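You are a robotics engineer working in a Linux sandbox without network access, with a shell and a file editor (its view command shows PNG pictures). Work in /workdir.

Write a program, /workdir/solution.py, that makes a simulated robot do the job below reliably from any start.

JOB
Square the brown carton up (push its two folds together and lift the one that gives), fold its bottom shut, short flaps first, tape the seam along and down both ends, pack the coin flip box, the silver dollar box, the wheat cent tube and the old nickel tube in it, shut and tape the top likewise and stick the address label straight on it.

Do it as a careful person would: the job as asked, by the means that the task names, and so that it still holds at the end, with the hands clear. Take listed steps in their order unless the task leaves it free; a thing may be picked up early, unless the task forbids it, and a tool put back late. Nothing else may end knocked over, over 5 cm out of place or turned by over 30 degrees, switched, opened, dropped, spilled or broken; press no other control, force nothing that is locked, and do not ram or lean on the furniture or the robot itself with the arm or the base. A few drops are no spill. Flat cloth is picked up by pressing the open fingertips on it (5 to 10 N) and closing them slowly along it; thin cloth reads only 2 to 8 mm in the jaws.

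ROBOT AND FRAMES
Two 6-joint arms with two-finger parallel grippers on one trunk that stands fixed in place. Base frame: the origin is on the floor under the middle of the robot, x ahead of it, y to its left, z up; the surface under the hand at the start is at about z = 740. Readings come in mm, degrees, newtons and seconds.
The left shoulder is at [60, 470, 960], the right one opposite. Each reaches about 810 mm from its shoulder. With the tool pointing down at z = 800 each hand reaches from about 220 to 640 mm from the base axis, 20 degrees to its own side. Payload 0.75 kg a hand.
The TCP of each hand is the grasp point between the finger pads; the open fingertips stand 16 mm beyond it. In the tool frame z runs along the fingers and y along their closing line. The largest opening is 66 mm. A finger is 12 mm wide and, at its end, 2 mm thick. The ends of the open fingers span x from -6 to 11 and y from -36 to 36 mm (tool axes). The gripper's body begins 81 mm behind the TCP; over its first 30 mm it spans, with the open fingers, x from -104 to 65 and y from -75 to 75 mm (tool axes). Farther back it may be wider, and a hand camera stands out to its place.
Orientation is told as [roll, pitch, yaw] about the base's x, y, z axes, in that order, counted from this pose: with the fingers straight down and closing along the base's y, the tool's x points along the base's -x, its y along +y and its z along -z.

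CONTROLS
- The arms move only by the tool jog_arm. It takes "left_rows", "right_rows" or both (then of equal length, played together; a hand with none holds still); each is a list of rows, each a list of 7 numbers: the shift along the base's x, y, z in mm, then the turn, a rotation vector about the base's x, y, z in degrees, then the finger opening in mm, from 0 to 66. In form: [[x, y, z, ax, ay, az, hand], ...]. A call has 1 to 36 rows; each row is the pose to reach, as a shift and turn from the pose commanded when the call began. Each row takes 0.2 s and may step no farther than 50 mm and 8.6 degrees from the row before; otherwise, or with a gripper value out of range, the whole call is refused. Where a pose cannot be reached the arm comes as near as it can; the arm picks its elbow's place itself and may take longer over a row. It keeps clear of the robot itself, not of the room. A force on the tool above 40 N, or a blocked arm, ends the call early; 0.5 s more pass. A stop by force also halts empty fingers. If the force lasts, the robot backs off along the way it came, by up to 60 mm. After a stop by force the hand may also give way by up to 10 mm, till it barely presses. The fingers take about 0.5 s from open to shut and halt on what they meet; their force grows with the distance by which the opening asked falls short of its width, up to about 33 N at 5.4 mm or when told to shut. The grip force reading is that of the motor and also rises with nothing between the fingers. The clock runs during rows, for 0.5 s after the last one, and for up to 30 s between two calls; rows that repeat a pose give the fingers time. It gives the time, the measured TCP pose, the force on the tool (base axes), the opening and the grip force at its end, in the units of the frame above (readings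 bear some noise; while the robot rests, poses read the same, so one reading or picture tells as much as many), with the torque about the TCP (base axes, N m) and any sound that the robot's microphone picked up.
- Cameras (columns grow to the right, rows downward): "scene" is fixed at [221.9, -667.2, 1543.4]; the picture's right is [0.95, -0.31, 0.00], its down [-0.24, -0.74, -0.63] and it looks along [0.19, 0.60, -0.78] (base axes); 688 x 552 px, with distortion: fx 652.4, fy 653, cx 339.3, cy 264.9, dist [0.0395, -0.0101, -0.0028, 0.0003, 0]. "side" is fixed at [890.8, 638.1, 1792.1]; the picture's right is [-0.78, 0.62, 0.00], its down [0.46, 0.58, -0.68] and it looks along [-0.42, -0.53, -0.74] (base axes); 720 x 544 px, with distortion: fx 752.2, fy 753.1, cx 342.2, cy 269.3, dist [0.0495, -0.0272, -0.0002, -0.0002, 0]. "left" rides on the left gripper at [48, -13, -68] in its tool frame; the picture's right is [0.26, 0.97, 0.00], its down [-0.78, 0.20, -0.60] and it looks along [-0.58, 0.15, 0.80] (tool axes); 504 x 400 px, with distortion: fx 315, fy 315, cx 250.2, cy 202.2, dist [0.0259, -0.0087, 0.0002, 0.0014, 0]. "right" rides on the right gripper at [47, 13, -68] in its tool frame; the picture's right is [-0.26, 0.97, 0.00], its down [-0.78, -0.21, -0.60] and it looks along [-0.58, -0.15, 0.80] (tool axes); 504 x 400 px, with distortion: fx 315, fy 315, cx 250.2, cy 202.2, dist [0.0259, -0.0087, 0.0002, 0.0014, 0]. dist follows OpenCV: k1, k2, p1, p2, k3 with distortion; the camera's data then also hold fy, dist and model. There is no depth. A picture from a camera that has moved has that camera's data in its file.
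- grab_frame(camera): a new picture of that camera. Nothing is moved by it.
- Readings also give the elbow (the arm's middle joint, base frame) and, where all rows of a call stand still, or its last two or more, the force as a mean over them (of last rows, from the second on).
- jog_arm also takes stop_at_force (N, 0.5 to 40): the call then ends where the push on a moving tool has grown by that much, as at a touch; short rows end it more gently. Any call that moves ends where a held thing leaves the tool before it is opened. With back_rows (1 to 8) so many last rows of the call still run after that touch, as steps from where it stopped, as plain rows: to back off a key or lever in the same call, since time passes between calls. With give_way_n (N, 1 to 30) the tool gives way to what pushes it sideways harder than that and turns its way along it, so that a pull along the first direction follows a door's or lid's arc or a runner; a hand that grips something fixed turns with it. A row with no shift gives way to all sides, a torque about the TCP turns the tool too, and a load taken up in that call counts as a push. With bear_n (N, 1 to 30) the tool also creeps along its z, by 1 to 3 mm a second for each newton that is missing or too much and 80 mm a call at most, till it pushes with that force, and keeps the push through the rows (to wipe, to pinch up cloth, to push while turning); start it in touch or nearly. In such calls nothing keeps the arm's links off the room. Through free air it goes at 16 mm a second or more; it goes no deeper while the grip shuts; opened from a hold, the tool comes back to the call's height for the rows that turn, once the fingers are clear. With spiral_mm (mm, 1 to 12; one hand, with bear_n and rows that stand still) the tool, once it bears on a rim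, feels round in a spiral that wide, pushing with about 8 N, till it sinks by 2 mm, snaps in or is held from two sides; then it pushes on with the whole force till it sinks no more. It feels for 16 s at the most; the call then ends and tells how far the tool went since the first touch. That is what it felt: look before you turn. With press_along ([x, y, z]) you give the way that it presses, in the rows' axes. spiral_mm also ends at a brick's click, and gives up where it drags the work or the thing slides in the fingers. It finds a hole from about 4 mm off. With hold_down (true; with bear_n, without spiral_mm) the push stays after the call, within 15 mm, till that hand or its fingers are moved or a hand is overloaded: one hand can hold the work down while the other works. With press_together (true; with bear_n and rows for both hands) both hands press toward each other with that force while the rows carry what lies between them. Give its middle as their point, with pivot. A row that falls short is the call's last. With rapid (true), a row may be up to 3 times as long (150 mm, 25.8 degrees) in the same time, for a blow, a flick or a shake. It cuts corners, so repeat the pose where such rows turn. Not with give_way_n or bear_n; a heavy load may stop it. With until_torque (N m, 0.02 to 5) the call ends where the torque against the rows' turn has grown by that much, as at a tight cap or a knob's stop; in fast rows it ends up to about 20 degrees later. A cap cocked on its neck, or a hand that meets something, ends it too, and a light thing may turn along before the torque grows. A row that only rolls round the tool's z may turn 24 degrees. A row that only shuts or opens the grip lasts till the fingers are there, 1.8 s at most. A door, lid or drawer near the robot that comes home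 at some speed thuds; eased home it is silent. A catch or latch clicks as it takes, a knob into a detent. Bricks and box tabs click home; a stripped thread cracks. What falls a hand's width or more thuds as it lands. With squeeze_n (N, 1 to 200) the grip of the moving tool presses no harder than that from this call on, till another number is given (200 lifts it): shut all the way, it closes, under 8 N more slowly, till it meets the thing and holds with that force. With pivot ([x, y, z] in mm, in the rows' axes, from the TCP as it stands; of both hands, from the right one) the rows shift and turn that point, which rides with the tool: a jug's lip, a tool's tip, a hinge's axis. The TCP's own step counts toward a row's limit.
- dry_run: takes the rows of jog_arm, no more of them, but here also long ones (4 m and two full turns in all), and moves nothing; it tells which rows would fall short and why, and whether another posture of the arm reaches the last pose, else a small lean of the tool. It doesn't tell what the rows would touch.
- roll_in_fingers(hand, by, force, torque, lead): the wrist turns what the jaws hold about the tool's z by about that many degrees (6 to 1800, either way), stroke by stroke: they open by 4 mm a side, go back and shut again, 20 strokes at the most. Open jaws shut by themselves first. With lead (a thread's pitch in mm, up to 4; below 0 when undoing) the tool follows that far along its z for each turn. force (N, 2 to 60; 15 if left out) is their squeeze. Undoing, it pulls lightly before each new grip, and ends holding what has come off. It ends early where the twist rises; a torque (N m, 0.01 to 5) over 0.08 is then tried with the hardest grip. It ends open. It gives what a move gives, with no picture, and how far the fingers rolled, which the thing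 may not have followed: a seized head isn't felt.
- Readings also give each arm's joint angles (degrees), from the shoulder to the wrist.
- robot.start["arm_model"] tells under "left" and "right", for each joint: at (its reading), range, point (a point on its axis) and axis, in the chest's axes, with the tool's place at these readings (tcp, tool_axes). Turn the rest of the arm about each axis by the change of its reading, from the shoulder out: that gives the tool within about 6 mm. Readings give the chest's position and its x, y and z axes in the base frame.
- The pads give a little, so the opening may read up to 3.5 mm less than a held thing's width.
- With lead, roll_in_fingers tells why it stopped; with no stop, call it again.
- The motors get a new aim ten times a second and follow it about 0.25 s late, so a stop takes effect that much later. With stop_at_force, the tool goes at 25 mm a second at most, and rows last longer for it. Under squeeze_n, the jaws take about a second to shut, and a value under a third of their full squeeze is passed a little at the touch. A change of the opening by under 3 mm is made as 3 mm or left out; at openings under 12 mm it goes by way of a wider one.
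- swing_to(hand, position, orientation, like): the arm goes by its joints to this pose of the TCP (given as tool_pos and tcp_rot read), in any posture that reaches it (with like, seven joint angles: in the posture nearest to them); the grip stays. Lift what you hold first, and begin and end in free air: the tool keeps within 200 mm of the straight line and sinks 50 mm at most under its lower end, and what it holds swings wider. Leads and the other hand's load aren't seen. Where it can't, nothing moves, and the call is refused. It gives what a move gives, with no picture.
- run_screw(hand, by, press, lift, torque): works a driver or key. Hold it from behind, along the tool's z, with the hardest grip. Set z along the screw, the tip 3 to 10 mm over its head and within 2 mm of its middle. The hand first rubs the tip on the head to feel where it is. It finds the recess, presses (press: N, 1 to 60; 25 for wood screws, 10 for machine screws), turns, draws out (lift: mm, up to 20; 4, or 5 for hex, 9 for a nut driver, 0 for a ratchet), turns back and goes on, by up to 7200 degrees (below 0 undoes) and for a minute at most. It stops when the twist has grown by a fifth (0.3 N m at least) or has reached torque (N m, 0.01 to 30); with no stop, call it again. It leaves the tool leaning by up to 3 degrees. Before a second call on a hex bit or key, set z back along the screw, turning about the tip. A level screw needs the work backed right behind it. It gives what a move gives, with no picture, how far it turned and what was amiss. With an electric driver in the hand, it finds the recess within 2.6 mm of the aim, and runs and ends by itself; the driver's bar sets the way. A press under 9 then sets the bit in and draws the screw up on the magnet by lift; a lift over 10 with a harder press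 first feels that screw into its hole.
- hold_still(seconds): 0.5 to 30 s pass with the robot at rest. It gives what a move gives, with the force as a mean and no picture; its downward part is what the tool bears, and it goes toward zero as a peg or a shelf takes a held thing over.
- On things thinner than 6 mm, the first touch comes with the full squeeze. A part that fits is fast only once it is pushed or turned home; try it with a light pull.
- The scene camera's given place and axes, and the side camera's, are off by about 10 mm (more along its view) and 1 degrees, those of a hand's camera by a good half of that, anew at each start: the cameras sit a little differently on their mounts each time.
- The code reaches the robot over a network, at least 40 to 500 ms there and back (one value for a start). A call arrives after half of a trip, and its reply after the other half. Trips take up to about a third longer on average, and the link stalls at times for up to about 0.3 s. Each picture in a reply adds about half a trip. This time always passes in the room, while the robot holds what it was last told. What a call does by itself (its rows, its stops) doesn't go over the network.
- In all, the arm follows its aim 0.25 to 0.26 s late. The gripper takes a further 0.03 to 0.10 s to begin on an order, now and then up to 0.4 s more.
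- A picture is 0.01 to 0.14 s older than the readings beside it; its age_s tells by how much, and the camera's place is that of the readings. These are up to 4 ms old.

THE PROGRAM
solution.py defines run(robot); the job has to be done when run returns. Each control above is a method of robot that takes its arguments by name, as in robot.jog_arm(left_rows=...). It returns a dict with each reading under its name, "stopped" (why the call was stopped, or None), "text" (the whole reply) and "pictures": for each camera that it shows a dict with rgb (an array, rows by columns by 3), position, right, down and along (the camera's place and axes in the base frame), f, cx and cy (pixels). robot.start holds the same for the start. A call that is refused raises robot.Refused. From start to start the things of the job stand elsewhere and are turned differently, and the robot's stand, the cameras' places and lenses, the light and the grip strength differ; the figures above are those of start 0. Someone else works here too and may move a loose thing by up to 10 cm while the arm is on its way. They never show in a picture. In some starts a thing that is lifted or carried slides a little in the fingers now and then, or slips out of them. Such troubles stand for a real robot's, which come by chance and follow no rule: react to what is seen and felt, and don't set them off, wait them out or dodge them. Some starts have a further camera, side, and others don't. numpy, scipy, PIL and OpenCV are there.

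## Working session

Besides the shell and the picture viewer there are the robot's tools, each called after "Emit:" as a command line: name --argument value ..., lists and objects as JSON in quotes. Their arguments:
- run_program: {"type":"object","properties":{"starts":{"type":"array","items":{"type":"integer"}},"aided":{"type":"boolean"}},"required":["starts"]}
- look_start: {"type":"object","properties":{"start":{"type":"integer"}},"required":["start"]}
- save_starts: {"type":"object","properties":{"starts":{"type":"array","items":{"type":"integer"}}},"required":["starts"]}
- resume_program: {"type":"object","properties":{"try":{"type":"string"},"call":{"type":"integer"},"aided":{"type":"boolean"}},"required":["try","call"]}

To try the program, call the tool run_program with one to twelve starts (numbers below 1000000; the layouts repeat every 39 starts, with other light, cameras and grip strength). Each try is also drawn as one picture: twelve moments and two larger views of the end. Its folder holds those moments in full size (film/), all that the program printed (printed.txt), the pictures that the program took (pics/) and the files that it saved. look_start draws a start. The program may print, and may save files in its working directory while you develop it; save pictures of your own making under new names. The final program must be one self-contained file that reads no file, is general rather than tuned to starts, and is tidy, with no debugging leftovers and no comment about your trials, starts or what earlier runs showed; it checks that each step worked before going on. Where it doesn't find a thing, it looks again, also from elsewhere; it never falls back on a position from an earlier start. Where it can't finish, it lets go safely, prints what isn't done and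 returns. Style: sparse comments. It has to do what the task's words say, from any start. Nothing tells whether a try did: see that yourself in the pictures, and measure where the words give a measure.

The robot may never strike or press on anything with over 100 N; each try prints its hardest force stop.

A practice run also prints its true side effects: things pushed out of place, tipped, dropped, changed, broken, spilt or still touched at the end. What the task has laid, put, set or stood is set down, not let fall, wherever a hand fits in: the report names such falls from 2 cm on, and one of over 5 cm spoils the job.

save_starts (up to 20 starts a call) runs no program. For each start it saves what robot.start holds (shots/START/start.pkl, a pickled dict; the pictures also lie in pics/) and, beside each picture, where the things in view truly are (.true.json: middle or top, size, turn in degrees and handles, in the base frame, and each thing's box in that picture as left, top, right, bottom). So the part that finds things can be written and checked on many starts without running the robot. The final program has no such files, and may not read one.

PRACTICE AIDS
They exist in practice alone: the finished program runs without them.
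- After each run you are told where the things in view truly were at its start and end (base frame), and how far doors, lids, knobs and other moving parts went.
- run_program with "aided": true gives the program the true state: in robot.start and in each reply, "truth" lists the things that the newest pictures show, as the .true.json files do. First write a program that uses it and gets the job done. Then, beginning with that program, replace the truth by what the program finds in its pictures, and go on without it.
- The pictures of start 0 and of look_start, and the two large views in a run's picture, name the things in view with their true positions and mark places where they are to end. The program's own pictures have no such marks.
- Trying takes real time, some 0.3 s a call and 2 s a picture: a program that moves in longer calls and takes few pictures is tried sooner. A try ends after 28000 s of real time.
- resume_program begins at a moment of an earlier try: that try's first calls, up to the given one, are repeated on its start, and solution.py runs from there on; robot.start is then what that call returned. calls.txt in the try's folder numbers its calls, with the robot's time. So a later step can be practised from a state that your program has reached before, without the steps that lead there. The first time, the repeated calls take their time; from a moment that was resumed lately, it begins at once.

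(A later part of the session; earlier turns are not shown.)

Emit:
run_program --starts '[312,313,314,315,316,317,318,319,320,321,322,323]'

```text
start 312: the program ran to its end; ended at 1211 s after 574 calls; force stops 0; side effects: none; picture: runs/122_start312/film.png
truly, at the start (base frame, mm): brown carton middle [442.0, -169.0, 742.0], turned -94.0 degrees; coin flip box middle [390.0, 138.0, 768.0], turned -101.0 degrees; brown carton inside top [400.0, -166.0, 818.0], turned -94.0 degrees; silver dollar box middle [300.0, 156.0, 761.0], turned -101.0 degrees; wheat cent tube middle [376.0, 288.0, 762.0], turned -101.0 degrees; old nickel tube middle [364.0, 229.0, 762.0], turned -101.0 degrees; address label middle [564.0, 96.0, 815.0], turned -111.0 degrees; goods board middle [360.0, 207.0, 744.0], turned -101.0 degrees; brown carton left bottom flap middle [362.0, -129.0, 748.0], turned to 0.0 degrees (shut 90.0, open 0.0); brown carton front bottom flap middle [356.0, -164.0, 742.0], turned to 0.0 degrees (shut 90.0, open 0.0); label feeder middle [588.0, 87.0, 777.0], turned -111.0 degrees; brown carton left wall middle [444.0, -134.0, 748.0], turned to 2.0 degrees (shut 90.0, open 0.0); brown carton back bottom flap middle [347.0, -313.0, 751.0], turned to 0.0 degrees (shut 90.0, open 0.0); brown carton back wall middle [433.0, -319.0, 751.0], turned to 178.0 degrees (shut 90.0, open 0.0); brown carton right bottom flap middle [348.0, -349.0, 744.0], turned to -0.0 degrees (shut 90.0, open 0.0); brown carton left top flap middle [526.0, -139.0, 748.0], turned to 0.0 degrees (shut 90.0, open 0.0)
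truly, at the end (base frame, mm): brown carton middle [367.0, -207.0, 790.0], turned 128.0 degrees; address label middle [409.0, -173.0, 840.0], turned -142.0 degrees; red tape gun middle [471.0, -579.0, 769.0], turned 16.0 degrees; brown carton left top flap middle [472.0, -218.0, 834.0], turned to 90.0 degrees (shut 90.0, open 0.0); brown carton front top flap middle [397.0, -183.0, 838.0], turned to 90.3 degrees (shut 90.0, open 0.0); brown carton left wall middle [496.0, -248.0, 790.0], turned to 89.6 degrees (shut 90.0, open 0.0); goods board middle [360.0, 207.0, 744.0], turned -101.0 degrees
truly, parts that move: brown carton left bottom flap turns from 90 (shut) to 0 (open) degrees: 0 at the start, -0.2 to 155 on the way, 89.7 at the end; brown carton front bottom flap turns from 90 (shut) to 0 (open) degrees: 0 at the start, -1 to 90.3 on the way, 90.1 at the end; brown carton left wall turns from 90 (shut) to 0 (open) degrees: 2 at the start, 2 to 135 on the way, 89.6 at the end; brown carton back bottom flap turns from 90 (shut) to 0 (open) degrees: 0 at the start, -1.6 to 90.3 on the way, 90 at the end; brown carton back wall turns from 90 (shut) to 0 (open) degrees: 178 at the start, 45 to 178 on the way, 90.4 at the end; brown carton right bottom flap turns from 90 (shut) to 0 (open) degrees: -0 at the start, -1 to 154.3 on the way, 89.7 at the end; brown carton left top flap turns from 90 (shut) to 0 (open) degrees: 0 at the start, -2 to 139.8 on the way, 90 at the end; brown carton front top flap turns from 90 (shut) to 0 (open) degrees: 0 at the start, 0 to 90.4 on the way, 90.3 at the end

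start 313: the program ran to its end; ended at 1327 s after 633 calls; force stops 0; side effects: none; picture: runs/122_start313/film.png
truly, at the start (base frame, mm): brown carton middle [533.0, -236.0, 742.0], turned -101.0 degrees; coin flip box middle [431.0, 148.0, 768.0], turned 77.0 degrees; brown carton inside top [492.0, -228.0, 818.0], turned -101.0 degrees; silver dollar box middle [521.0, 127.0, 761.0], turned 77.0 degrees; wheat cent tube middle [441.0, -2.0, 762.0], turned 77.0 degrees; old nickel tube middle [455.0, 56.0, 762.0], turned 77.0 degrees; address label middle [661.0, 89.0, 815.0], turned -90.0 degrees; goods board middle [460.0, 77.0, 744.0], turned 77.0 degrees; brown carton front bottom flap middle [448.0, -219.0, 742.0], turned to 0.0 degrees (shut 90.0, open 0.0); brown carton left bottom flap middle [459.0, -185.0, 748.0], turned to 0.0 degrees (shut 90.0, open 0.0); brown carton back bottom flap middle [420.0, -366.0, 751.0], turned to 0.0 degrees (shut 90.0, open 0.0); brown carton left wall middle [540.0, -201.0, 748.0], turned to 2.0 degrees (shut 90.0, open 0.0); brown carton right bottom flap middle [417.0, -401.0, 744.0], turned to -0.0 degrees (shut 90.0, open 0.0); brown carton back wall middle [504.0, -383.0, 751.0], turned to 178.0 degrees (shut 90.0, open 0.0); brown carton right wall middle [497.0, -418.0, 744.0], turned to 2.0 degrees (shut 90.0, open 0.0); brown carton left top flap middle [621.0, -217.0, 748.0], turned to 0.0 degrees (shut 90.0, open 0.0)
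truly, at the end (base frame, mm): brown carton middle [388.0, -231.0, 790.0], turned 124.0 degrees; address label middle [439.0, -201.0, 840.0], turned -145.0 degrees; brown carton left top flap middle [492.0, -250.0, 834.0], turned to 90.0 degrees (shut 90.0, open 0.0); red tape gun middle [556.0, -610.0, 769.0], turned 15.0 degrees; brown carton front top flap middle [420.0, -210.0, 838.0], turned to 90.3 degrees (shut 90.0, open 0.0); brown carton left wall middle [513.0, -281.0, 790.0], turned to 89.4 degrees (shut 90.0, open 0.0); brown carton back top flap middle [483.0, -166.0, 838.0], turned to 90.2 degrees (shut 90.0, open 0.0)
truly, parts that move: brown carton front bottom flap turns from 90 (shut) to 0 (open) degrees: 0 at the start, -2.5 to 90.4 on the way, 90 at the end; brown carton left bottom flap turns from 90 (shut) to 0 (open) degrees: 0 at the start, -2.3 to 155 on the way, 89.7 at the end; brown carton back bottom flap turns from 90 (shut) to 0 (open) degrees: 0 at the start, -1.6 to 90.4 on the way, 90 at the end; brown carton left wall turns from 90 (shut) to 0 (open) degrees: 2 at the start, 2 to 135 on the way, 89.4 at the end; brown carton right bottom flap turns from 90 (shut) to 0 (open) degrees: -0 at the start, -1.7 to 155.6 on the way, 89.7 at the end; brown carton back wall turns from 90 (shut) to 0 (open) degrees: 178 at the start, 45 to 178 on the way, 90.6 at the end; brown carton right wall turns from 90 (shut) to 0 (open) degrees: 2 at the start, 2 to 135 on the way, 89.4 at the end; brown carton left top flap turns from 90 (shut) to 0 (open) degrees: 0 at the start, -1.4 to 139.7 on the way, 90 at the end

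start 314: the program ran to its end; ended at 1235 s after 517 calls; force stops 0; side effects: none; picture: runs/122_start314/film.png
truly, at the start (base frame, mm): brown carton middle [433.0, -208.0, 742.0], turned -92.0 degrees; coin flip box middle [340.0, 139.0, 768.0], turned 93.0 degrees; brown carton inside top [391.0, -207.0, 818.0], turned -92.0 degrees; silver dollar box middle [431.0, 144.0, 761.0], turned 93.0 degrees; wheat cent tube middle [391.0, -2.0, 762.0], turned 93.0 degrees; old nickel tube middle [388.0, 58.0, 762.0], turned 93.0 degrees; address label middle [543.0, 27.0, 815.0], turned -75.0 degrees; goods board middle [387.0, 80.0, 744.0], turned 93.0 degrees; brown carton front bottom flap middle [347.0, -206.0, 742.0], turned to 0.0 degrees (shut 90.0, open 0.0); brown carton left bottom flap middle [352.0, -171.0, 748.0], turned to 0.0 degrees (shut 90.0, open 0.0); brown carton back bottom flap middle [343.0, -356.0, 751.0], turned to 0.0 degrees (shut 90.0, open 0.0); brown carton left wall middle [434.0, -173.0, 748.0], turned to 2.0 degrees (shut 90.0, open 0.0); brown carton back wall middle [429.0, -358.0, 751.0], turned to 178.0 degrees (shut 90.0, open 0.0); brown carton right bottom flap middle [346.0, -391.0, 744.0], turned to -0.0 degrees (shut 90.0, open 0.0); label feeder middle [569.0, 33.0, 777.0], turned -75.0 degrees; brown carton right wall middle [428.0, -394.0, 744.0], turned to 2.0 degrees (shut 90.0, open 0.0)
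truly, at the end (base frame, mm): brown carton middle [392.0, -236.0, 790.0], turned 127.0 degrees; address label middle [433.0, -201.0, 840.0], turned -143.0 degrees; red tape gun middle [438.0, -544.0, 769.0], turned 15.0 degrees; brown carton left top flap middle [497.0, -247.0, 834.0], turned to 90.0 degrees (shut 90.0, open 0.0); brown carton front top flap middle [422.0, -213.0, 838.0], turned to 90.3 degrees (shut 90.0, open 0.0); brown carton left wall middle [520.0, -278.0, 790.0], turned to 89.3 degrees (shut 90.0, open 0.0); brown carton back top flap middle [483.0, -165.0, 838.0], turned to 90.1 degrees (shut 90.0, open 0.0)
truly, parts that move: brown carton front bottom flap turns from 90 (shut) to 0 (open) degrees: 0 at the start, -1.6 to 90.3 on the way, 90 at the end; brown carton left bottom flap turns from 90 (shut) to 0 (open) degrees: 0 at the start, -1.8 to 153.4 on the way, 89.7 at the end; brown carton back bottom flap turns from 90 (shut) to 0 (open) degrees: 0 at the start, -1.8 to 90.4 on the way, 90 at the end; brown carton left wall turns from 90 (shut) to 0 (open) degrees: 2 at the start, 2 to 135 on the way, 89.3 at the end; brown carton back wall turns from 90 (shut) to 0 (open) degrees: 178 at the start, 45 to 178 on the way, 90.7 at the end; brown carton right bottom flap turns from 90 (shut) to 0 (open) degrees: -0 at the start, -1.3 to 153.8 on the way, 89.7 at the end; brown carton right wall turns from 90 (shut) to 0 (open) degrees: 2 at the start, 2 to 135 on the way, 89.3 at the end; brown carton left top flap turns from 90 (shut) to 0 (open) degrees: 0 at the start, -1.5 to 139.7 on the way, 90 at the end

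start 315: the program ran to its end; ended at 1161 s after 532 calls; force stops 0; side effects: none; picture: runs/122_start315/film.png
truly, at the start (base frame, mm): brown carton middle [476.0, -214.0, 742.0], turned -110.0 degrees; coin flip box middle [319.0, 148.0, 768.0], turned 86.0 degrees; brown carton inside top [437.0, -200.0, 818.0], turned -110.0 degrees; silver dollar box middle [411.0, 141.0, 761.0], turned 86.0 degrees; wheat cent tube middle [352.0, 1.0, 762.0], turned 86.0 degrees; old nickel tube middle [356.0, 61.0, 762.0], turned 86.0 degrees; address label middle [517.0, 36.0, 815.0], turned -78.0 degrees; brown carton back bottom flap middle [345.0, -326.0, 751.0], turned to 0.0 degrees (shut 90.0, open 0.0); brown carton front bottom flap middle [395.0, -185.0, 742.0], turned to 0.0 degrees (shut 90.0, open 0.0); brown carton left bottom flap middle [411.0, -153.0, 748.0], turned to 0.0 degrees (shut 90.0, open 0.0); brown carton back wall middle [426.0, -355.0, 751.0], turned to 178.0 degrees (shut 90.0, open 0.0); brown carton left wall middle [488.0, -181.0, 748.0], turned to 2.0 degrees (shut 90.0, open 0.0); brown carton right bottom flap middle [336.0, -360.0, 744.0], turned to -0.0 degrees (shut 90.0, open 0.0); brown carton right wall middle [414.0, -388.0, 744.0], turned to 2.0 degrees (shut 90.0, open 0.0); goods board middle [359.0, 83.0, 744.0], turned 86.0 degrees; brown carton back top flap middle [507.0, -384.0, 751.0], turned to 0.0 degrees (shut 90.0, open 0.0)
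truly, at the end (base frame, mm): brown carton middle [353.0, -235.0, 790.0], turned 126.0 degrees; address label middle [394.0, -202.0, 841.0], turned -144.0 degrees; red tape gun middle [449.0, -584.0, 769.0], turned 27.0 degrees; brown carton left top flap middle [458.0, -249.0, 834.0], turned to 90.0 degrees (shut 90.0, open 0.0); brown carton front top flap middle [384.0, -213.0, 838.0], turned to 90.3 degrees (shut 90.0, open 0.0); brown carton left wall middle [481.0, -279.0, 790.0], turned to 89.4 degrees (shut 90.0, open 0.0); brown carton back top flap middle [445.0, -166.0, 838.0], turned to 90.1 degrees (shut 90.0, open 0.0)
truly, parts that move: brown carton back bottom flap turns from 90 (shut) to 0 (open) degrees: 0 at the start, -1.7 to 90.4 on the way, 90 at the end; brown carton front bottom flap turns from 90 (shut) to 0 (open) degrees: 0 at the start, -0.1 to 90.3 on the way, 90 at the end; brown carton left bottom flap turns from 90 (shut) to 0 (open) degrees: 0 at the start, -1.5 to 155 on the way, 89.7 at the end; brown carton back wall turns from 90 (shut) to 0 (open) degrees: 178 at the start, 45 to 178 on the way, 90.6 at the end; brown carton left wall turns from 90 (shut) to 0 (open) degrees: 2 at the start, 2 to 135 on the way, 89.4 at the end; brown carton right bottom flap turns from 90 (shut) to 0 (open) degrees: -0 at the start, -2.5 to 152.4 on the way, 89.7 at the end; brown carton right wall turns from 90 (shut) to 0 (open) degrees: 2 at the start, 2 to 135 on the way, 89.4 at the end; brown carton back top flap turns from 90 (shut) to 0 (open) degrees: 0 at the start, -3.8 to 90.3 on the way, 90.1 at the end

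start 316: the program ran to its end; ended at 1298 s after 527 calls; force stops 0; side effects: none; picture: runs/122_start316/film.png
truly, at the start (base frame, mm): brown carton middle [469.0, -101.0, 742.0], turned -85.0 degrees; coin flip box middle [380.0, 92.0, 768.0], turned -100.0 degrees; brown carton inside top [427.0, -104.0, 818.0], turned -85.0 degrees; silver dollar box middle [290.0, 108.0, 761.0], turned -100.0 degrees; wheat cent tube middle [362.0, 241.0, 762.0], turned -100.0 degrees; old nickel tube middle [352.0, 182.0, 762.0], turned -100.0 degrees; address label middle [576.0, 172.0, 815.0], turned -109.0 degrees; brown carton left bottom flap middle [384.0, -73.0, 748.0], turned to 0.0 degrees (shut 90.0, open 0.0); brown carton front bottom flap middle [383.0, -108.0, 742.0], turned to 0.0 degrees (shut 90.0, open 0.0); brown carton left wall middle [466.0, -66.0, 748.0], turned to 2.0 degrees (shut 90.0, open 0.0); brown carton back bottom flap middle [396.0, -257.0, 751.0], turned to 0.0 degrees (shut 90.0, open 0.0); brown carton back wall middle [482.0, -250.0, 751.0], turned to 178.0 degrees (shut 90.0, open 0.0); brown carton left top flap middle [549.0, -59.0, 748.0], turned to 0.0 degrees (shut 90.0, open 0.0); brown carton front top flap middle [555.0, -94.0, 742.0], turned to 0.0 degrees (shut 90.0, open 0.0); goods board middle [347.0, 161.0, 744.0], turned -100.0 degrees; brown carton back top flap middle [568.0, -243.0, 751.0], turned to 0.0 degrees (shut 90.0, open 0.0)
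truly, at the end (base frame, mm): brown carton middle [376.0, -202.0, 790.0], turned 127.0 degrees; address label middle [420.0, -170.0, 840.0], turned -143.0 degrees; red tape gun middle [440.0, -529.0, 769.0], turned 0.0 degrees; brown carton left top flap middle [483.0, -215.0, 834.0], turned to 90.0 degrees (shut 90.0, open 0.0); brown carton front top flap middle [407.0, -179.0, 838.0], turned to 90.3 degrees (shut 90.0, open 0.0); brown carton left wall middle [506.0, -246.0, 790.0], turned to 91.0 degrees (shut 90.0, open 0.0)
truly, parts that move: brown carton left bottom flap turns from 90 (shut) to 0 (open) degrees: 0 at the start, -2.3 to 153.5 on the way, 89.7 at the end; brown carton front bottom flap turns from 90 (shut) to 0 (open) degrees: 0 at the start, -0.6 to 90.4 on the way, 90 at the end; brown carton left wall turns from 90 (shut) to 0 (open) degrees: 2 at the start, 2 to 135 on the way, 91 at the end; brown carton back bottom flap turns from 90 (shut) to 0 (open) degrees: 0 at the start, -1.7 to 90.4 on the way, 90 at the end; brown carton back wall turns from 90 (shut) to 0 (open) degrees: 178 at the start, 45 to 178 on the way, 89 at the end; brown carton left top flap turns from 90 (shut) to 0 (open) degrees: 0 at the start, -2.2 to 134.4 on the way, 90 at the end; brown carton front top flap turns from 90 (shut) to 0 (open) degrees: 0 at the start, -0.7 to 90.3 on the way, 90.3 at the end; brown carton back top flap turns from 90 (shut) to 0 (open) degrees: 0 at the start, -2.9 to 90.3 on the way, 90.1 at the end

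start 317: the program ran to its end; ended at 1370 s after 618 calls; force stops 0; side effects: none; picture: runs/122_start317/film.png
truly, at the start (base frame, mm): brown carton middle [471.0, -133.0, 742.0], turned -94.0 degrees; coin flip box middle [474.0, 116.0, 768.0], turned -88.0 degrees; brown carton inside top [429.0, -130.0, 818.0], turned -94.0 degrees; silver dollar box middle [382.0, 113.0, 761.0], turned -88.0 degrees; wheat cent tube middle [426.0, 258.0, 762.0], turned -88.0 degrees; old nickel tube middle [428.0, 198.0, 762.0], turned -88.0 degrees; address label middle [570.0, 165.0, 815.0], turned -85.0 degrees; brown carton left bottom flap middle [392.0, -92.0, 748.0], turned to 0.0 degrees (shut 90.0, open 0.0); brown carton front bottom flap middle [385.0, -127.0, 742.0], turned to 0.0 degrees (shut 90.0, open 0.0); brown carton back bottom flap middle [374.0, -276.0, 751.0], turned to 0.0 degrees (shut 90.0, open 0.0); brown carton left wall middle [474.0, -98.0, 748.0], turned to 2.0 degrees (shut 90.0, open 0.0); brown carton right bottom flap middle [375.0, -312.0, 744.0], turned to -0.0 degrees (shut 90.0, open 0.0); brown carton back wall middle [460.0, -283.0, 751.0], turned to 178.0 degrees (shut 90.0, open 0.0); brown carton right wall middle [458.0, -318.0, 744.0], turned to 2.0 degrees (shut 90.0, open 0.0); brown carton left top flap middle [556.0, -104.0, 748.0], turned to 0.0 degrees (shut 90.0, open 0.0); brown carton front top flap middle [558.0, -140.0, 742.0], turned to 0.0 degrees (shut 90.0, open 0.0)
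truly, at the end (base frame, mm): brown carton middle [374.0, -209.0, 790.0], turned 128.0 degrees; address label middle [415.0, -177.0, 840.0], turned -141.0 degrees; red tape gun middle [496.0, -486.0, 769.0], turned -15.0 degrees; brown carton left top flap middle [480.0, -220.0, 834.0], turned to 90.0 degrees (shut 90.0, open 0.0); brown carton front top flap middle [404.0, -186.0, 838.0], turned to 90.3 degrees (shut 90.0, open 0.0); brown carton left wall middle [504.0, -249.0, 790.0], turned to 89.6 degrees (shut 90.0, open 0.0); goods board middle [428.0, 176.0, 744.0], turned -88.0 degrees
truly, parts that move: brown carton left bottom flap turns from 90 (shut) to 0 (open) degrees: 0 at the start, -1.1 to 154.4 on the way, 89.7 at the end; brown carton front bottom flap turns from 90 (shut) to 0 (open) degrees: 0 at the start, -1.8 to 90.4 on the way, 90 at the end; brown carton back bottom flap turns from 90 (shut) to 0 (open) degrees: 0 at the start, -1.7 to 90.4 on the way, 90 at the end; brown carton left wall turns from 90 (shut) to 0 (open) degrees: 2 at the start, 2 to 135 on the way, 89.6 at the end; brown carton right bottom flap turns from 90 (shut) to 0 (open) degrees: -0 at the start, -1.3 to 155.7 on the way, 89.7 at the end; brown carton back wall turns from 90 (shut) to 0 (open) degrees: 178 at the start, 45 to 178 on the way, 90.4 at the end; brown carton right wall turns from 90 (shut) to 0 (open) degrees: 2 at the start, 2 to 135 on the way, 89.6 at the end; brown carton left top flap turns from 90 (shut) to 0 (open) degrees: 0 at the start, -3.3 to 139.7 on the way, 90 at the end

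start 318: the program ran to its end; ended at 1425 s after 594 calls; force stops 0; side effects: none; picture: runs/122_start318/film.png
truly, at the start (base frame, mm): brown carton middle [470.0, -42.0, 742.0], turned -72.0 degrees; coin flip box middle [482.0, 223.0, 768.0], turned -87.0 degrees; brown carton inside top [430.0, -55.0, 818.0], turned -72.0 degrees; silver dollar box middle [390.0, 219.0, 761.0], turned -87.0 degrees; wheat cent tube middle [432.0, 365.0, 762.0], turned -87.0 degrees; old nickel tube middle [435.0, 305.0, 762.0], turned -87.0 degrees; address label middle [595.0, 261.0, 815.0], turned -70.0 degrees; goods board middle [435.0, 283.0, 744.0], turned -87.0 degrees; brown carton left bottom flap middle [380.0, -34.0, 748.0], turned to 0.0 degrees (shut 90.0, open 0.0); brown carton front bottom flap middle [388.0, -68.0, 742.0], turned to 0.0 degrees (shut 90.0, open 0.0); label feeder middle [620.0, 270.0, 777.0], turned -70.0 degrees; brown carton left wall middle [459.0, -8.0, 748.0], turned to 2.0 degrees (shut 90.0, open 0.0); brown carton back bottom flap middle [434.0, -211.0, 751.0], turned to 0.0 degrees (shut 90.0, open 0.0); brown carton left top flap middle [537.0, 17.0, 748.0], turned to 0.0 degrees (shut 90.0, open 0.0); brown carton front top flap middle [552.0, -15.0, 742.0], turned to 0.0 degrees (shut 90.0, open 0.0); brown carton right bottom flap middle [448.0, -243.0, 744.0], turned to -0.0 degrees (shut 90.0, open 0.0)
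truly, at the end (base frame, mm): brown carton middle [366.0, -219.0, 790.0], turned 128.0 degrees; address label middle [409.0, -187.0, 840.0], turned -141.0 degrees; red tape gun middle [496.0, -449.0, 769.0], turned -10.0 degrees; brown carton left top flap middle [472.0, -230.0, 834.0], turned to 90.0 degrees (shut 90.0, open 0.0); goods board middle [435.0, 283.0, 744.0], turned -87.0 degrees; brown carton front top flap middle [396.0, -196.0, 838.0], turned to 90.3 degrees (shut 90.0, open 0.0); brown carton left wall middle [495.0, -259.0, 790.0], turned to 89.6 degrees (shut 90.0, open 0.0); label feeder middle [620.0, 270.0, 777.0], turned -70.0 degrees
truly, parts that move: brown carton left bottom flap turns from 90 (shut) to 0 (open) degrees: 0 at the start, -1.6 to 154.1 on the way, 89.7 at the end; brown carton front bottom flap turns from 90 (shut) to 0 (open) degrees: 0 at the start, -1.8 to 90.3 on the way, 90 at the end; brown carton left wall turns from 90 (shut) to 0 (open) degrees: 2 at the start, 2 to 135 on the way, 89.6 at the end; brown carton back bottom flap turns from 90 (shut) to 0 (open) degrees: 0 at the start, -1.6 to 90.3 on the way, 90 at the end; brown carton left top flap turns from 90 (shut) to 0 (open) degrees: 0 at the start, -2.3 to 139.7 on the way, 90 at the end; brown carton front top flap turns from 90 (shut) to 0 (open) degrees: 0 at the start, 0 to 90.4 on the way, 90.3 at the end; brown carton right bottom flap turns from 90 (shut) to 0 (open) degrees: -0 at the start, -1.3 to 154.8 on the way, 89.7 at the end; brown carton back wall turns from 90 (shut) to 0 (open) degrees: 178 at the start, 45 to 178 on the way, 90.4 at the end

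start 319: the program ran to its end; ended at 1449 s after 605 calls; force stops 0; side effects: none; picture: runs/122_start319/film.png
truly, at the start (base frame, mm): brown carton middle [435.0, -206.0, 742.0], turned -103.0 degrees; coin flip box middle [451.0, 150.0, 768.0], turned -10.0 degrees; brown carton inside top [394.0, -197.0, 818.0], turned -103.0 degrees; silver dollar box middle [436.0, 60.0, 761.0], turned -10.0 degrees; wheat cent tube middle [302.0, 132.0, 762.0], turned -10.0 degrees; old nickel tube middle [361.0, 122.0, 762.0], turned -10.0 degrees; address label middle [584.0, 41.0, 815.0], turned -69.0 degrees; brown carton left bottom flap middle [363.0, -153.0, 748.0], turned to 0.0 degrees (shut 90.0, open 0.0); brown carton front bottom flap middle [351.0, -186.0, 742.0], turned to 0.0 degrees (shut 90.0, open 0.0); brown carton left wall middle [443.0, -172.0, 748.0], turned to 2.0 degrees (shut 90.0, open 0.0); brown carton left top flap middle [523.0, -191.0, 748.0], turned to 0.0 degrees (shut 90.0, open 0.0); brown carton back bottom flap middle [316.0, -332.0, 751.0], turned to 0.0 degrees (shut 90.0, open 0.0); brown carton front top flap middle [519.0, -226.0, 742.0], turned to 0.0 degrees (shut 90.0, open 0.0); brown carton back wall middle [400.0, -352.0, 751.0], turned to 178.0 degrees (shut 90.0, open 0.0); goods board middle [383.0, 117.0, 744.0], turned -10.0 degrees; brown carton right bottom flap middle [312.0, -367.0, 744.0], turned to -0.0 degrees (shut 90.0, open 0.0)
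truly, at the end (base frame, mm): brown carton middle [364.0, -212.0, 790.0], turned 126.0 degrees; address label middle [405.0, -181.0, 840.0], turned -144.0 degrees; red tape gun middle [415.0, -603.0, 769.0], turned 12.0 degrees; brown carton left top flap middle [469.0, -226.0, 834.0], turned to 90.0 degrees (shut 90.0, open 0.0); brown carton front top flap middle [395.0, -190.0, 838.0], turned to 90.3 degrees (shut 90.0, open 0.0); brown carton left wall middle [492.0, -257.0, 790.0], turned to 89.2 degrees (shut 90.0, open 0.0)
truly, parts that move: brown carton left bottom flap turns from 90 (shut) to 0 (open) degrees: 0 at the start, -1.3 to 156 on the way, 89.7 at the end; brown carton front bottom flap turns from 90 (shut) to 0 (open) degrees: 0 at the start, -1.6 to 90.3 on the way, 90 at the end; brown carton left wall turns from 90 (shut) to 0 (open) degrees: 2 at the start, 2 to 135 on the way, 89.2 at the end; brown carton left top flap turns from 90 (shut) to 0 (open) degrees: 0 at the start, -3.7 to 139.7 on the way, 90 at the end; brown carton back bottom flap turns from 90 (shut) to 0 (open) degrees: 0 at the start, -1.7 to 90.3 on the way, 90 at the end; brown carton front top flap turns from 90 (shut) to 0 (open) degrees: 0 at the start, -0.3 to 90.4 on the way, 90.3 at the end; brown carton back wall turns from 90 (shut) to 0 (open) degrees: 178 at the start, 45 to 178 on the way, 90.8 at the end; brown carton right bottom flap turns from 90 (shut) to 0 (open) degrees: -0 at the start, -1.2 to 154.4 on the way, 89.7 at the end

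start 320: the program ran to its end; ended at 1236 s after 567 calls; force stops 0; side effects: none; picture: runs/122_start320/film.png
truly, at the start (base frame, mm): brown carton middle [461.0, -106.0, 742.0], turned -85.0 degrees; coin flip box middle [324.0, 237.0, 768.0], turned 81.0 degrees; brown carton inside top [419.0, -110.0, 818.0], turned -85.0 degrees; silver dollar box middle [415.0, 222.0, 761.0], turned 81.0 degrees; wheat cent tube middle [344.0, 88.0, 762.0], turned 81.0 degrees; old nickel tube middle [354.0, 147.0, 762.0], turned 81.0 degrees; address label middle [526.0, 208.0, 815.0], turned -99.0 degrees; goods board middle [358.0, 168.0, 744.0], turned 81.0 degrees; brown carton left bottom flap middle [375.0, -79.0, 748.0], turned to 0.0 degrees (shut 90.0, open 0.0); brown carton front bottom flap middle [375.0, -114.0, 742.0], turned to 0.0 degrees (shut 90.0, open 0.0); brown carton back bottom flap middle [389.0, -263.0, 751.0], turned to 0.0 degrees (shut 90.0, open 0.0); brown carton left wall middle [457.0, -71.0, 748.0], turned to 2.0 degrees (shut 90.0, open 0.0); brown carton right bottom flap middle [396.0, -298.0, 744.0], turned to -0.0 degrees (shut 90.0, open 0.0); brown carton back wall middle [475.0, -255.0, 751.0], turned to 178.0 degrees (shut 90.0, open 0.0); label feeder middle [551.0, 203.0, 777.0], turned -99.0 degrees; brown carton right wall middle [478.0, -290.0, 744.0], turned to 2.0 degrees (shut 90.0, open 0.0)
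truly, at the end (base frame, mm): brown carton middle [373.0, -211.0, 790.0], turned 129.0 degrees; address label middle [414.0, -178.0, 840.0], turned -141.0 degrees; red tape gun middle [474.0, -479.0, 769.0], turned 7.0 degrees; brown carton left top flap middle [479.0, -219.0, 834.0], turned to 90.0 degrees (shut 90.0, open 0.0); brown carton front top flap middle [403.0, -187.0, 838.0], turned to 90.3 degrees (shut 90.0, open 0.0); brown carton left wall middle [504.0, -248.0, 790.0], turned to 89.5 degrees (shut 90.0, open 0.0); label feeder middle [552.0, 203.0, 777.0], turned -99.0 degrees
truly, parts that move: brown carton left bottom flap turns from 90 (shut) to 0 (open) degrees: 0 at the start, -3.4 to 155.9 on the way, 89.7 at the end; brown carton front bottom flap turns from 90 (shut) to 0 (open) degrees: 0 at the start, -1.7 to 90.3 on the way, 90 at the end; brown carton back bottom flap turns from 90 (shut) to 0 (open) degrees: 0 at the start, -1.7 to 90.4 on the way, 90 at the end; brown carton left wall turns from 90 (shut) to 0 (open) degrees: 2 at the start, 2 to 135 on the way, 89.5 at the end; brown carton right bottom flap turns from 90 (shut) to 0 (open) degrees: -0 at the start, -0.5 to 154.3 on the way, 89.7 at the end; brown carton back wall turns from 90 (shut) to 0 (open) degrees: 178 at the start, 45 to 178 on the way, 90.5 at the end; brown carton right wall turns from 90 (shut) to 0 (open) degrees: 2 at the start, 2 to 135 on the way, 89.5 at the end; brown carton left top flap turns from 90 (shut) to 0 (open) degrees: 0 at the start, -2.3 to 139.7 on the way, 90 at the end

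start 321: the program ran to its end; ended at 1218 s after 570 calls; force stops 0; side effects: none; picture: runs/122_start321/film.png
truly, at the start (base frame, mm): brown carton middle [420.0, -157.0, 742.0], turned -93.0 degrees; coin flip box middle [422.0, 107.0, 768.0], turned 2.0 degrees; brown carton inside top [378.0, -155.0, 818.0], turned -93.0 degrees; silver dollar box middle [425.0, 15.0, 761.0], turned 2.0 degrees; wheat cent tube middle [279.0, 59.0, 762.0], turned 2.0 degrees; old nickel tube middle [339.0, 61.0, 762.0], turned 2.0 degrees; address label middle [566.0, 144.0, 815.0], turned -105.0 degrees; goods board middle [361.0, 61.0, 744.0], turned 2.0 degrees; brown carton front bottom flap middle [334.0, -153.0, 742.0], turned to 0.0 degrees (shut 90.0, open 0.0); brown carton left bottom flap middle [339.0, -118.0, 748.0], turned to 0.0 degrees (shut 90.0, open 0.0); brown carton left wall middle [422.0, -122.0, 748.0], turned to 2.0 degrees (shut 90.0, open 0.0); brown carton back bottom flap middle [327.0, -303.0, 751.0], turned to 0.0 degrees (shut 90.0, open 0.0); brown carton back wall middle [413.0, -307.0, 751.0], turned to 178.0 degrees (shut 90.0, open 0.0); brown carton right bottom flap middle [329.0, -338.0, 744.0], turned to -0.0 degrees (shut 90.0, open 0.0); brown carton left top flap middle [504.0, -125.0, 748.0], turned to 0.0 degrees (shut 90.0, open 0.0); brown carton front top flap middle [506.0, -161.0, 742.0], turned to 0.0 degrees (shut 90.0, open 0.0)
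truly, at the end (base frame, mm): brown carton middle [369.0, -218.0, 790.0], turned 122.0 degrees; address label middle [412.0, -191.0, 840.0], turned -149.0 degrees; red tape gun middle [460.0, -489.0, 769.0], turned 8.0 degrees; brown carton left top flap middle [472.0, -239.0, 834.0], turned to 90.0 degrees (shut 90.0, open 0.0); brown carton front top flap middle [401.0, -197.0, 838.0], turned to 90.3 degrees (shut 90.0, open 0.0); brown carton left wall middle [493.0, -271.0, 790.0], turned to 89.4 degrees (shut 90.0, open 0.0); brown carton back top flap middle [466.0, -155.0, 838.0], turned to 90.1 degrees (shut 90.0, open 0.0)
truly, parts that move: brown carton front bottom flap turns from 90 (shut) to 0 (open) degrees: 0 at the start, -1.2 to 90.4 on the way, 90 at the end; brown carton left bottom flap turns from 90 (shut) to 0 (open) degrees: 0 at the start, -0.7 to 154 on the way, 89.7 at the end; brown carton left wall turns from 90 (shut) to 0 (open) degrees: 2 at the start, 2 to 135 on the way, 89.4 at the end; brown carton back bottom flap turns from 90 (shut) to 0 (open) degrees: 0 at the start, -2 to 90.4 on the way, 90 at the end; brown carton back wall turns from 90 (shut) to 0 (open) degrees: 178 at the start, 45 to 178 on the way, 90.6 at the end; brown carton right bottom flap turns from 90 (shut) to 0 (open) degrees: -0 at the start, -1.5 to 154.6 on the way, 89.7 at the end; brown carton left top flap turns from 90 (shut) to 0 (open) degrees: 0 at the start, -2.3 to 139.7 on the way, 90 at the end; brown carton front top flap turns from 90 (shut) to 0 (open) degrees: 0 at the start, -0.8 to 90.4 on the way, 90.3 at the end

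start 322: the program ran to its end; ended at 1417 s after 584 calls; force stops 0; side effects: none; picture: runs/122_start322/film.png
truly, at the start (base frame, mm): brown carton middle [476.0, -90.0, 742.0], turned -88.0 degrees; coin flip box middle [400.0, 181.0, 768.0], turned -78.0 degrees; brown carton inside top [434.0, -91.0, 818.0], turned -88.0 degrees; silver dollar box middle [310.0, 161.0, 761.0], turned -78.0 degrees; wheat cent tube middle [327.0, 312.0, 762.0], turned -78.0 degrees; old nickel tube middle [339.0, 254.0, 762.0], turned -78.0 degrees; address label middle [519.0, 214.0, 815.0], turned -104.0 degrees; goods board middle [344.0, 232.0, 744.0], turned -78.0 degrees; label feeder middle [544.0, 208.0, 777.0], turned -104.0 degrees; brown carton left bottom flap middle [393.0, -58.0, 748.0], turned to 0.0 degrees (shut 90.0, open 0.0); brown carton front bottom flap middle [390.0, -93.0, 742.0], turned to 0.0 degrees (shut 90.0, open 0.0); brown carton back bottom flap middle [394.0, -243.0, 751.0], turned to 0.0 degrees (shut 90.0, open 0.0); brown carton left wall middle [475.0, -55.0, 748.0], turned to 2.0 degrees (shut 90.0, open 0.0); brown carton right bottom flap middle [399.0, -278.0, 744.0], turned to -0.0 degrees (shut 90.0, open 0.0); brown carton back wall middle [481.0, -240.0, 751.0], turned to 178.0 degrees (shut 90.0, open 0.0); brown carton right wall middle [482.0, -275.0, 744.0], turned to 2.0 degrees (shut 90.0, open 0.0)
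truly, at the end (base frame, mm): brown carton middle [370.0, -210.0, 790.0], turned 129.0 degrees; address label middle [412.0, -177.0, 840.0], turned -141.0 degrees; red tape gun middle [456.0, -473.0, 769.0], turned -14.0 degrees; brown carton left top flap middle [475.0, -219.0, 834.0], turned to 90.0 degrees (shut 90.0, open 0.0); brown carton front top flap middle [400.0, -186.0, 838.0], turned to 90.3 degrees (shut 90.0, open 0.0); label feeder middle [544.0, 208.0, 777.0], turned -104.0 degrees; brown carton left wall middle [499.0, -249.0, 790.0], turned to 89.4 degrees (shut 90.0, open 0.0); goods board middle [344.0, 232.0, 744.0], turned -78.0 degrees
truly, parts that move: brown carton left bottom flap turns from 90 (shut) to 0 (open) degrees: 0 at the start, 0 to 156.6 on the way, 89.7 at the end; brown carton front bottom flap turns from 90 (shut) to 0 (open) degrees: 0 at the start, -0.6 to 90.3 on the way, 90 at the end; brown carton back bottom flap turns from 90 (shut) to 0 (open) degrees: 0 at the start, -2.3 to 90.4 on the way, 90 at the end; brown carton left wall turns from 90 (shut) to 0 (open) degrees: 2 at the start, 2 to 135 on the way, 89.4 at the end; brown carton right bottom flap turns from 90 (shut) to 0 (open) degrees: -0 at the start, -1.7 to 155.3 on the way, 89.7 at the end; brown carton back wall turns from 90 (shut) to 0 (open) degrees: 178 at the start, 45 to 178 on the way, 90.6 at the end; brown carton right wall turns from 90 (shut) to 0 (open) degrees: 2 at the start, 2 to 135 on the way, 89.4 at the end; brown carton left top flap turns from 90 (shut) to 0 (open) degrees: 0 at the start, -1.3 to 139.7 on the way, 90 at the end

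start 323: the program ran to its end; ended at 1266 s after 560 calls; force stops 0; side effects: none; picture: runs/122_start323/film.png
truly, at the start (base frame, mm): brown carton middle [437.0, -107.0, 742.0], turned -106.0 degrees; coin flip box middle [395.0, 122.0, 768.0], turned -110.0 degrees; brown carton inside top [397.0, -95.0, 818.0], turned -106.0 degrees; silver dollar box middle [309.0, 154.0, 761.0], turned -110.0 degrees; wheat cent tube middle [404.0, 272.0, 762.0], turned -110.0 degrees; old nickel tube middle [383.0, 216.0, 762.0], turned -110.0 degrees; address label middle [563.0, 202.0, 815.0], turned -104.0 degrees; brown carton back wall middle [396.0, -251.0, 751.0], turned to 178.0 degrees (shut 90.0, open 0.0); brown carton back bottom flap middle [313.0, -228.0, 751.0], turned to 0.0 degrees (shut 90.0, open 0.0); brown carton front bottom flap middle [354.0, -83.0, 742.0], turned to 0.0 degrees (shut 90.0, open 0.0); brown carton left wall middle [447.0, -73.0, 748.0], turned to 2.0 degrees (shut 90.0, open 0.0); brown carton left bottom flap middle [368.0, -51.0, 748.0], turned to 0.0 degrees (shut 90.0, open 0.0); brown carton back top flap middle [479.0, -275.0, 751.0], turned to 0.0 degrees (shut 90.0, open 0.0); brown carton front top flap middle [520.0, -131.0, 742.0], turned to 0.0 degrees (shut 90.0, open 0.0); brown carton left top flap middle [526.0, -96.0, 748.0], turned to 0.0 degrees (shut 90.0, open 0.0); goods board middle [375.0, 195.0, 744.0], turned -110.0 degrees
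truly, at the end (base frame, mm): brown carton middle [371.0, -202.0, 790.0], turned 128.0 degrees; address label middle [411.0, -165.0, 840.0], turned -141.0 degrees; red tape gun middle [455.0, -471.0, 769.0], turned -15.0 degrees; brown carton left top flap middle [477.0, -212.0, 834.0], turned to 90.0 degrees (shut 90.0, open 0.0); brown carton front top flap middle [401.0, -178.0, 838.0], turned to 90.3 degrees (shut 90.0, open 0.0); brown carton left wall middle [500.0, -242.0, 790.0], turned to 89.7 degrees (shut 90.0, open 0.0); goods board middle [375.0, 195.0, 744.0], turned -110.0 degrees; label feeder middle [588.0, 196.0, 777.0], turned -104.0 degrees
truly, parts that move: brown carton back wall turns from 90 (shut) to 0 (open) degrees: 178 at the start, 45 to 178 on the way, 90.3 at the end; brown carton back bottom flap turns from 90 (shut) to 0 (open) degrees: 0 at the start, -1.7 to 90.3 on the way, 90 at the end; brown carton front bottom flap turns from 90 (shut) to 0 (open) degrees: 0 at the start, -0.9 to 90.3 on the way, 90 at the end; brown carton left wall turns from 90 (shut) to 0 (open) degrees: 2 at the start, 2 to 135 on the way, 89.7 at the end; brown carton left bottom flap turns from 90 (shut) to 0 (open) degrees: 0 at the start, -1.7 to 153.6 on the way, 89.7 at the end; brown carton back top flap turns from 90 (shut) to 0 (open) degrees: 0 at the start, -3.9 to 90.3 on the way, 90.1 at the end; brown carton front top flap turns from 90 (shut) to 0 (open) degrees: 0 at the start, 0 to 90.3 on the way, 90.3 at the end; brown carton left top flap turns from 90 (shut) to 0 (open) degrees: 0 at the start, -1.4 to 139.7 on the way, 90 at the end
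```

```bash
cd /workdir && wc -c runs/122_start*/printed.txt && python3 tools/verify.py 122 && python3 -c "
from PIL import Image
for n in 'ab': print(Image.open(f'v/{n}.jpg').size)"
```

```text
0 runs/122_start312/printed.txt
0 runs/122_start313/printed.txt
0 runs/122_start314/printed.txt
0 runs/122_start315/printed.txt
0 runs/122_start316/printed.txt
0 runs/122_start317/printed.txt
0 runs/122_start318/printed.txt
0 runs/122_start319/printed.txt
0 runs/122_start320/printed.txt
0 runs/122_start321/printed.txt
0 runs/122_start322/printed.txt
0 runs/122_start323/printed.txt
0 total
312 strips: bottom 1 top 1 looks inside 4
313 strips: bottom 1 top 1 looks inside 6
314 strips: bottom 1 top 1 looks inside 4
315 strips: bottom 1 top 1 looks inside 4
316 strips: bottom 1 top 1 looks inside 4
317 strips: bottom 1 top 2 looks inside 4
318 strips: bottom 1 top 1 looks inside 4
319 strips: bottom 1 top 1 looks inside 5
320 strips: bottom 1 top 1 looks inside 4
321 strips: bottom 1 top 1 looks inside 4
322 strips: bottom 1 top 1 looks inside 4
323 strips: bottom 1 top 1 looks inside 4
(1500, 1440)
(1500, 1440)
```

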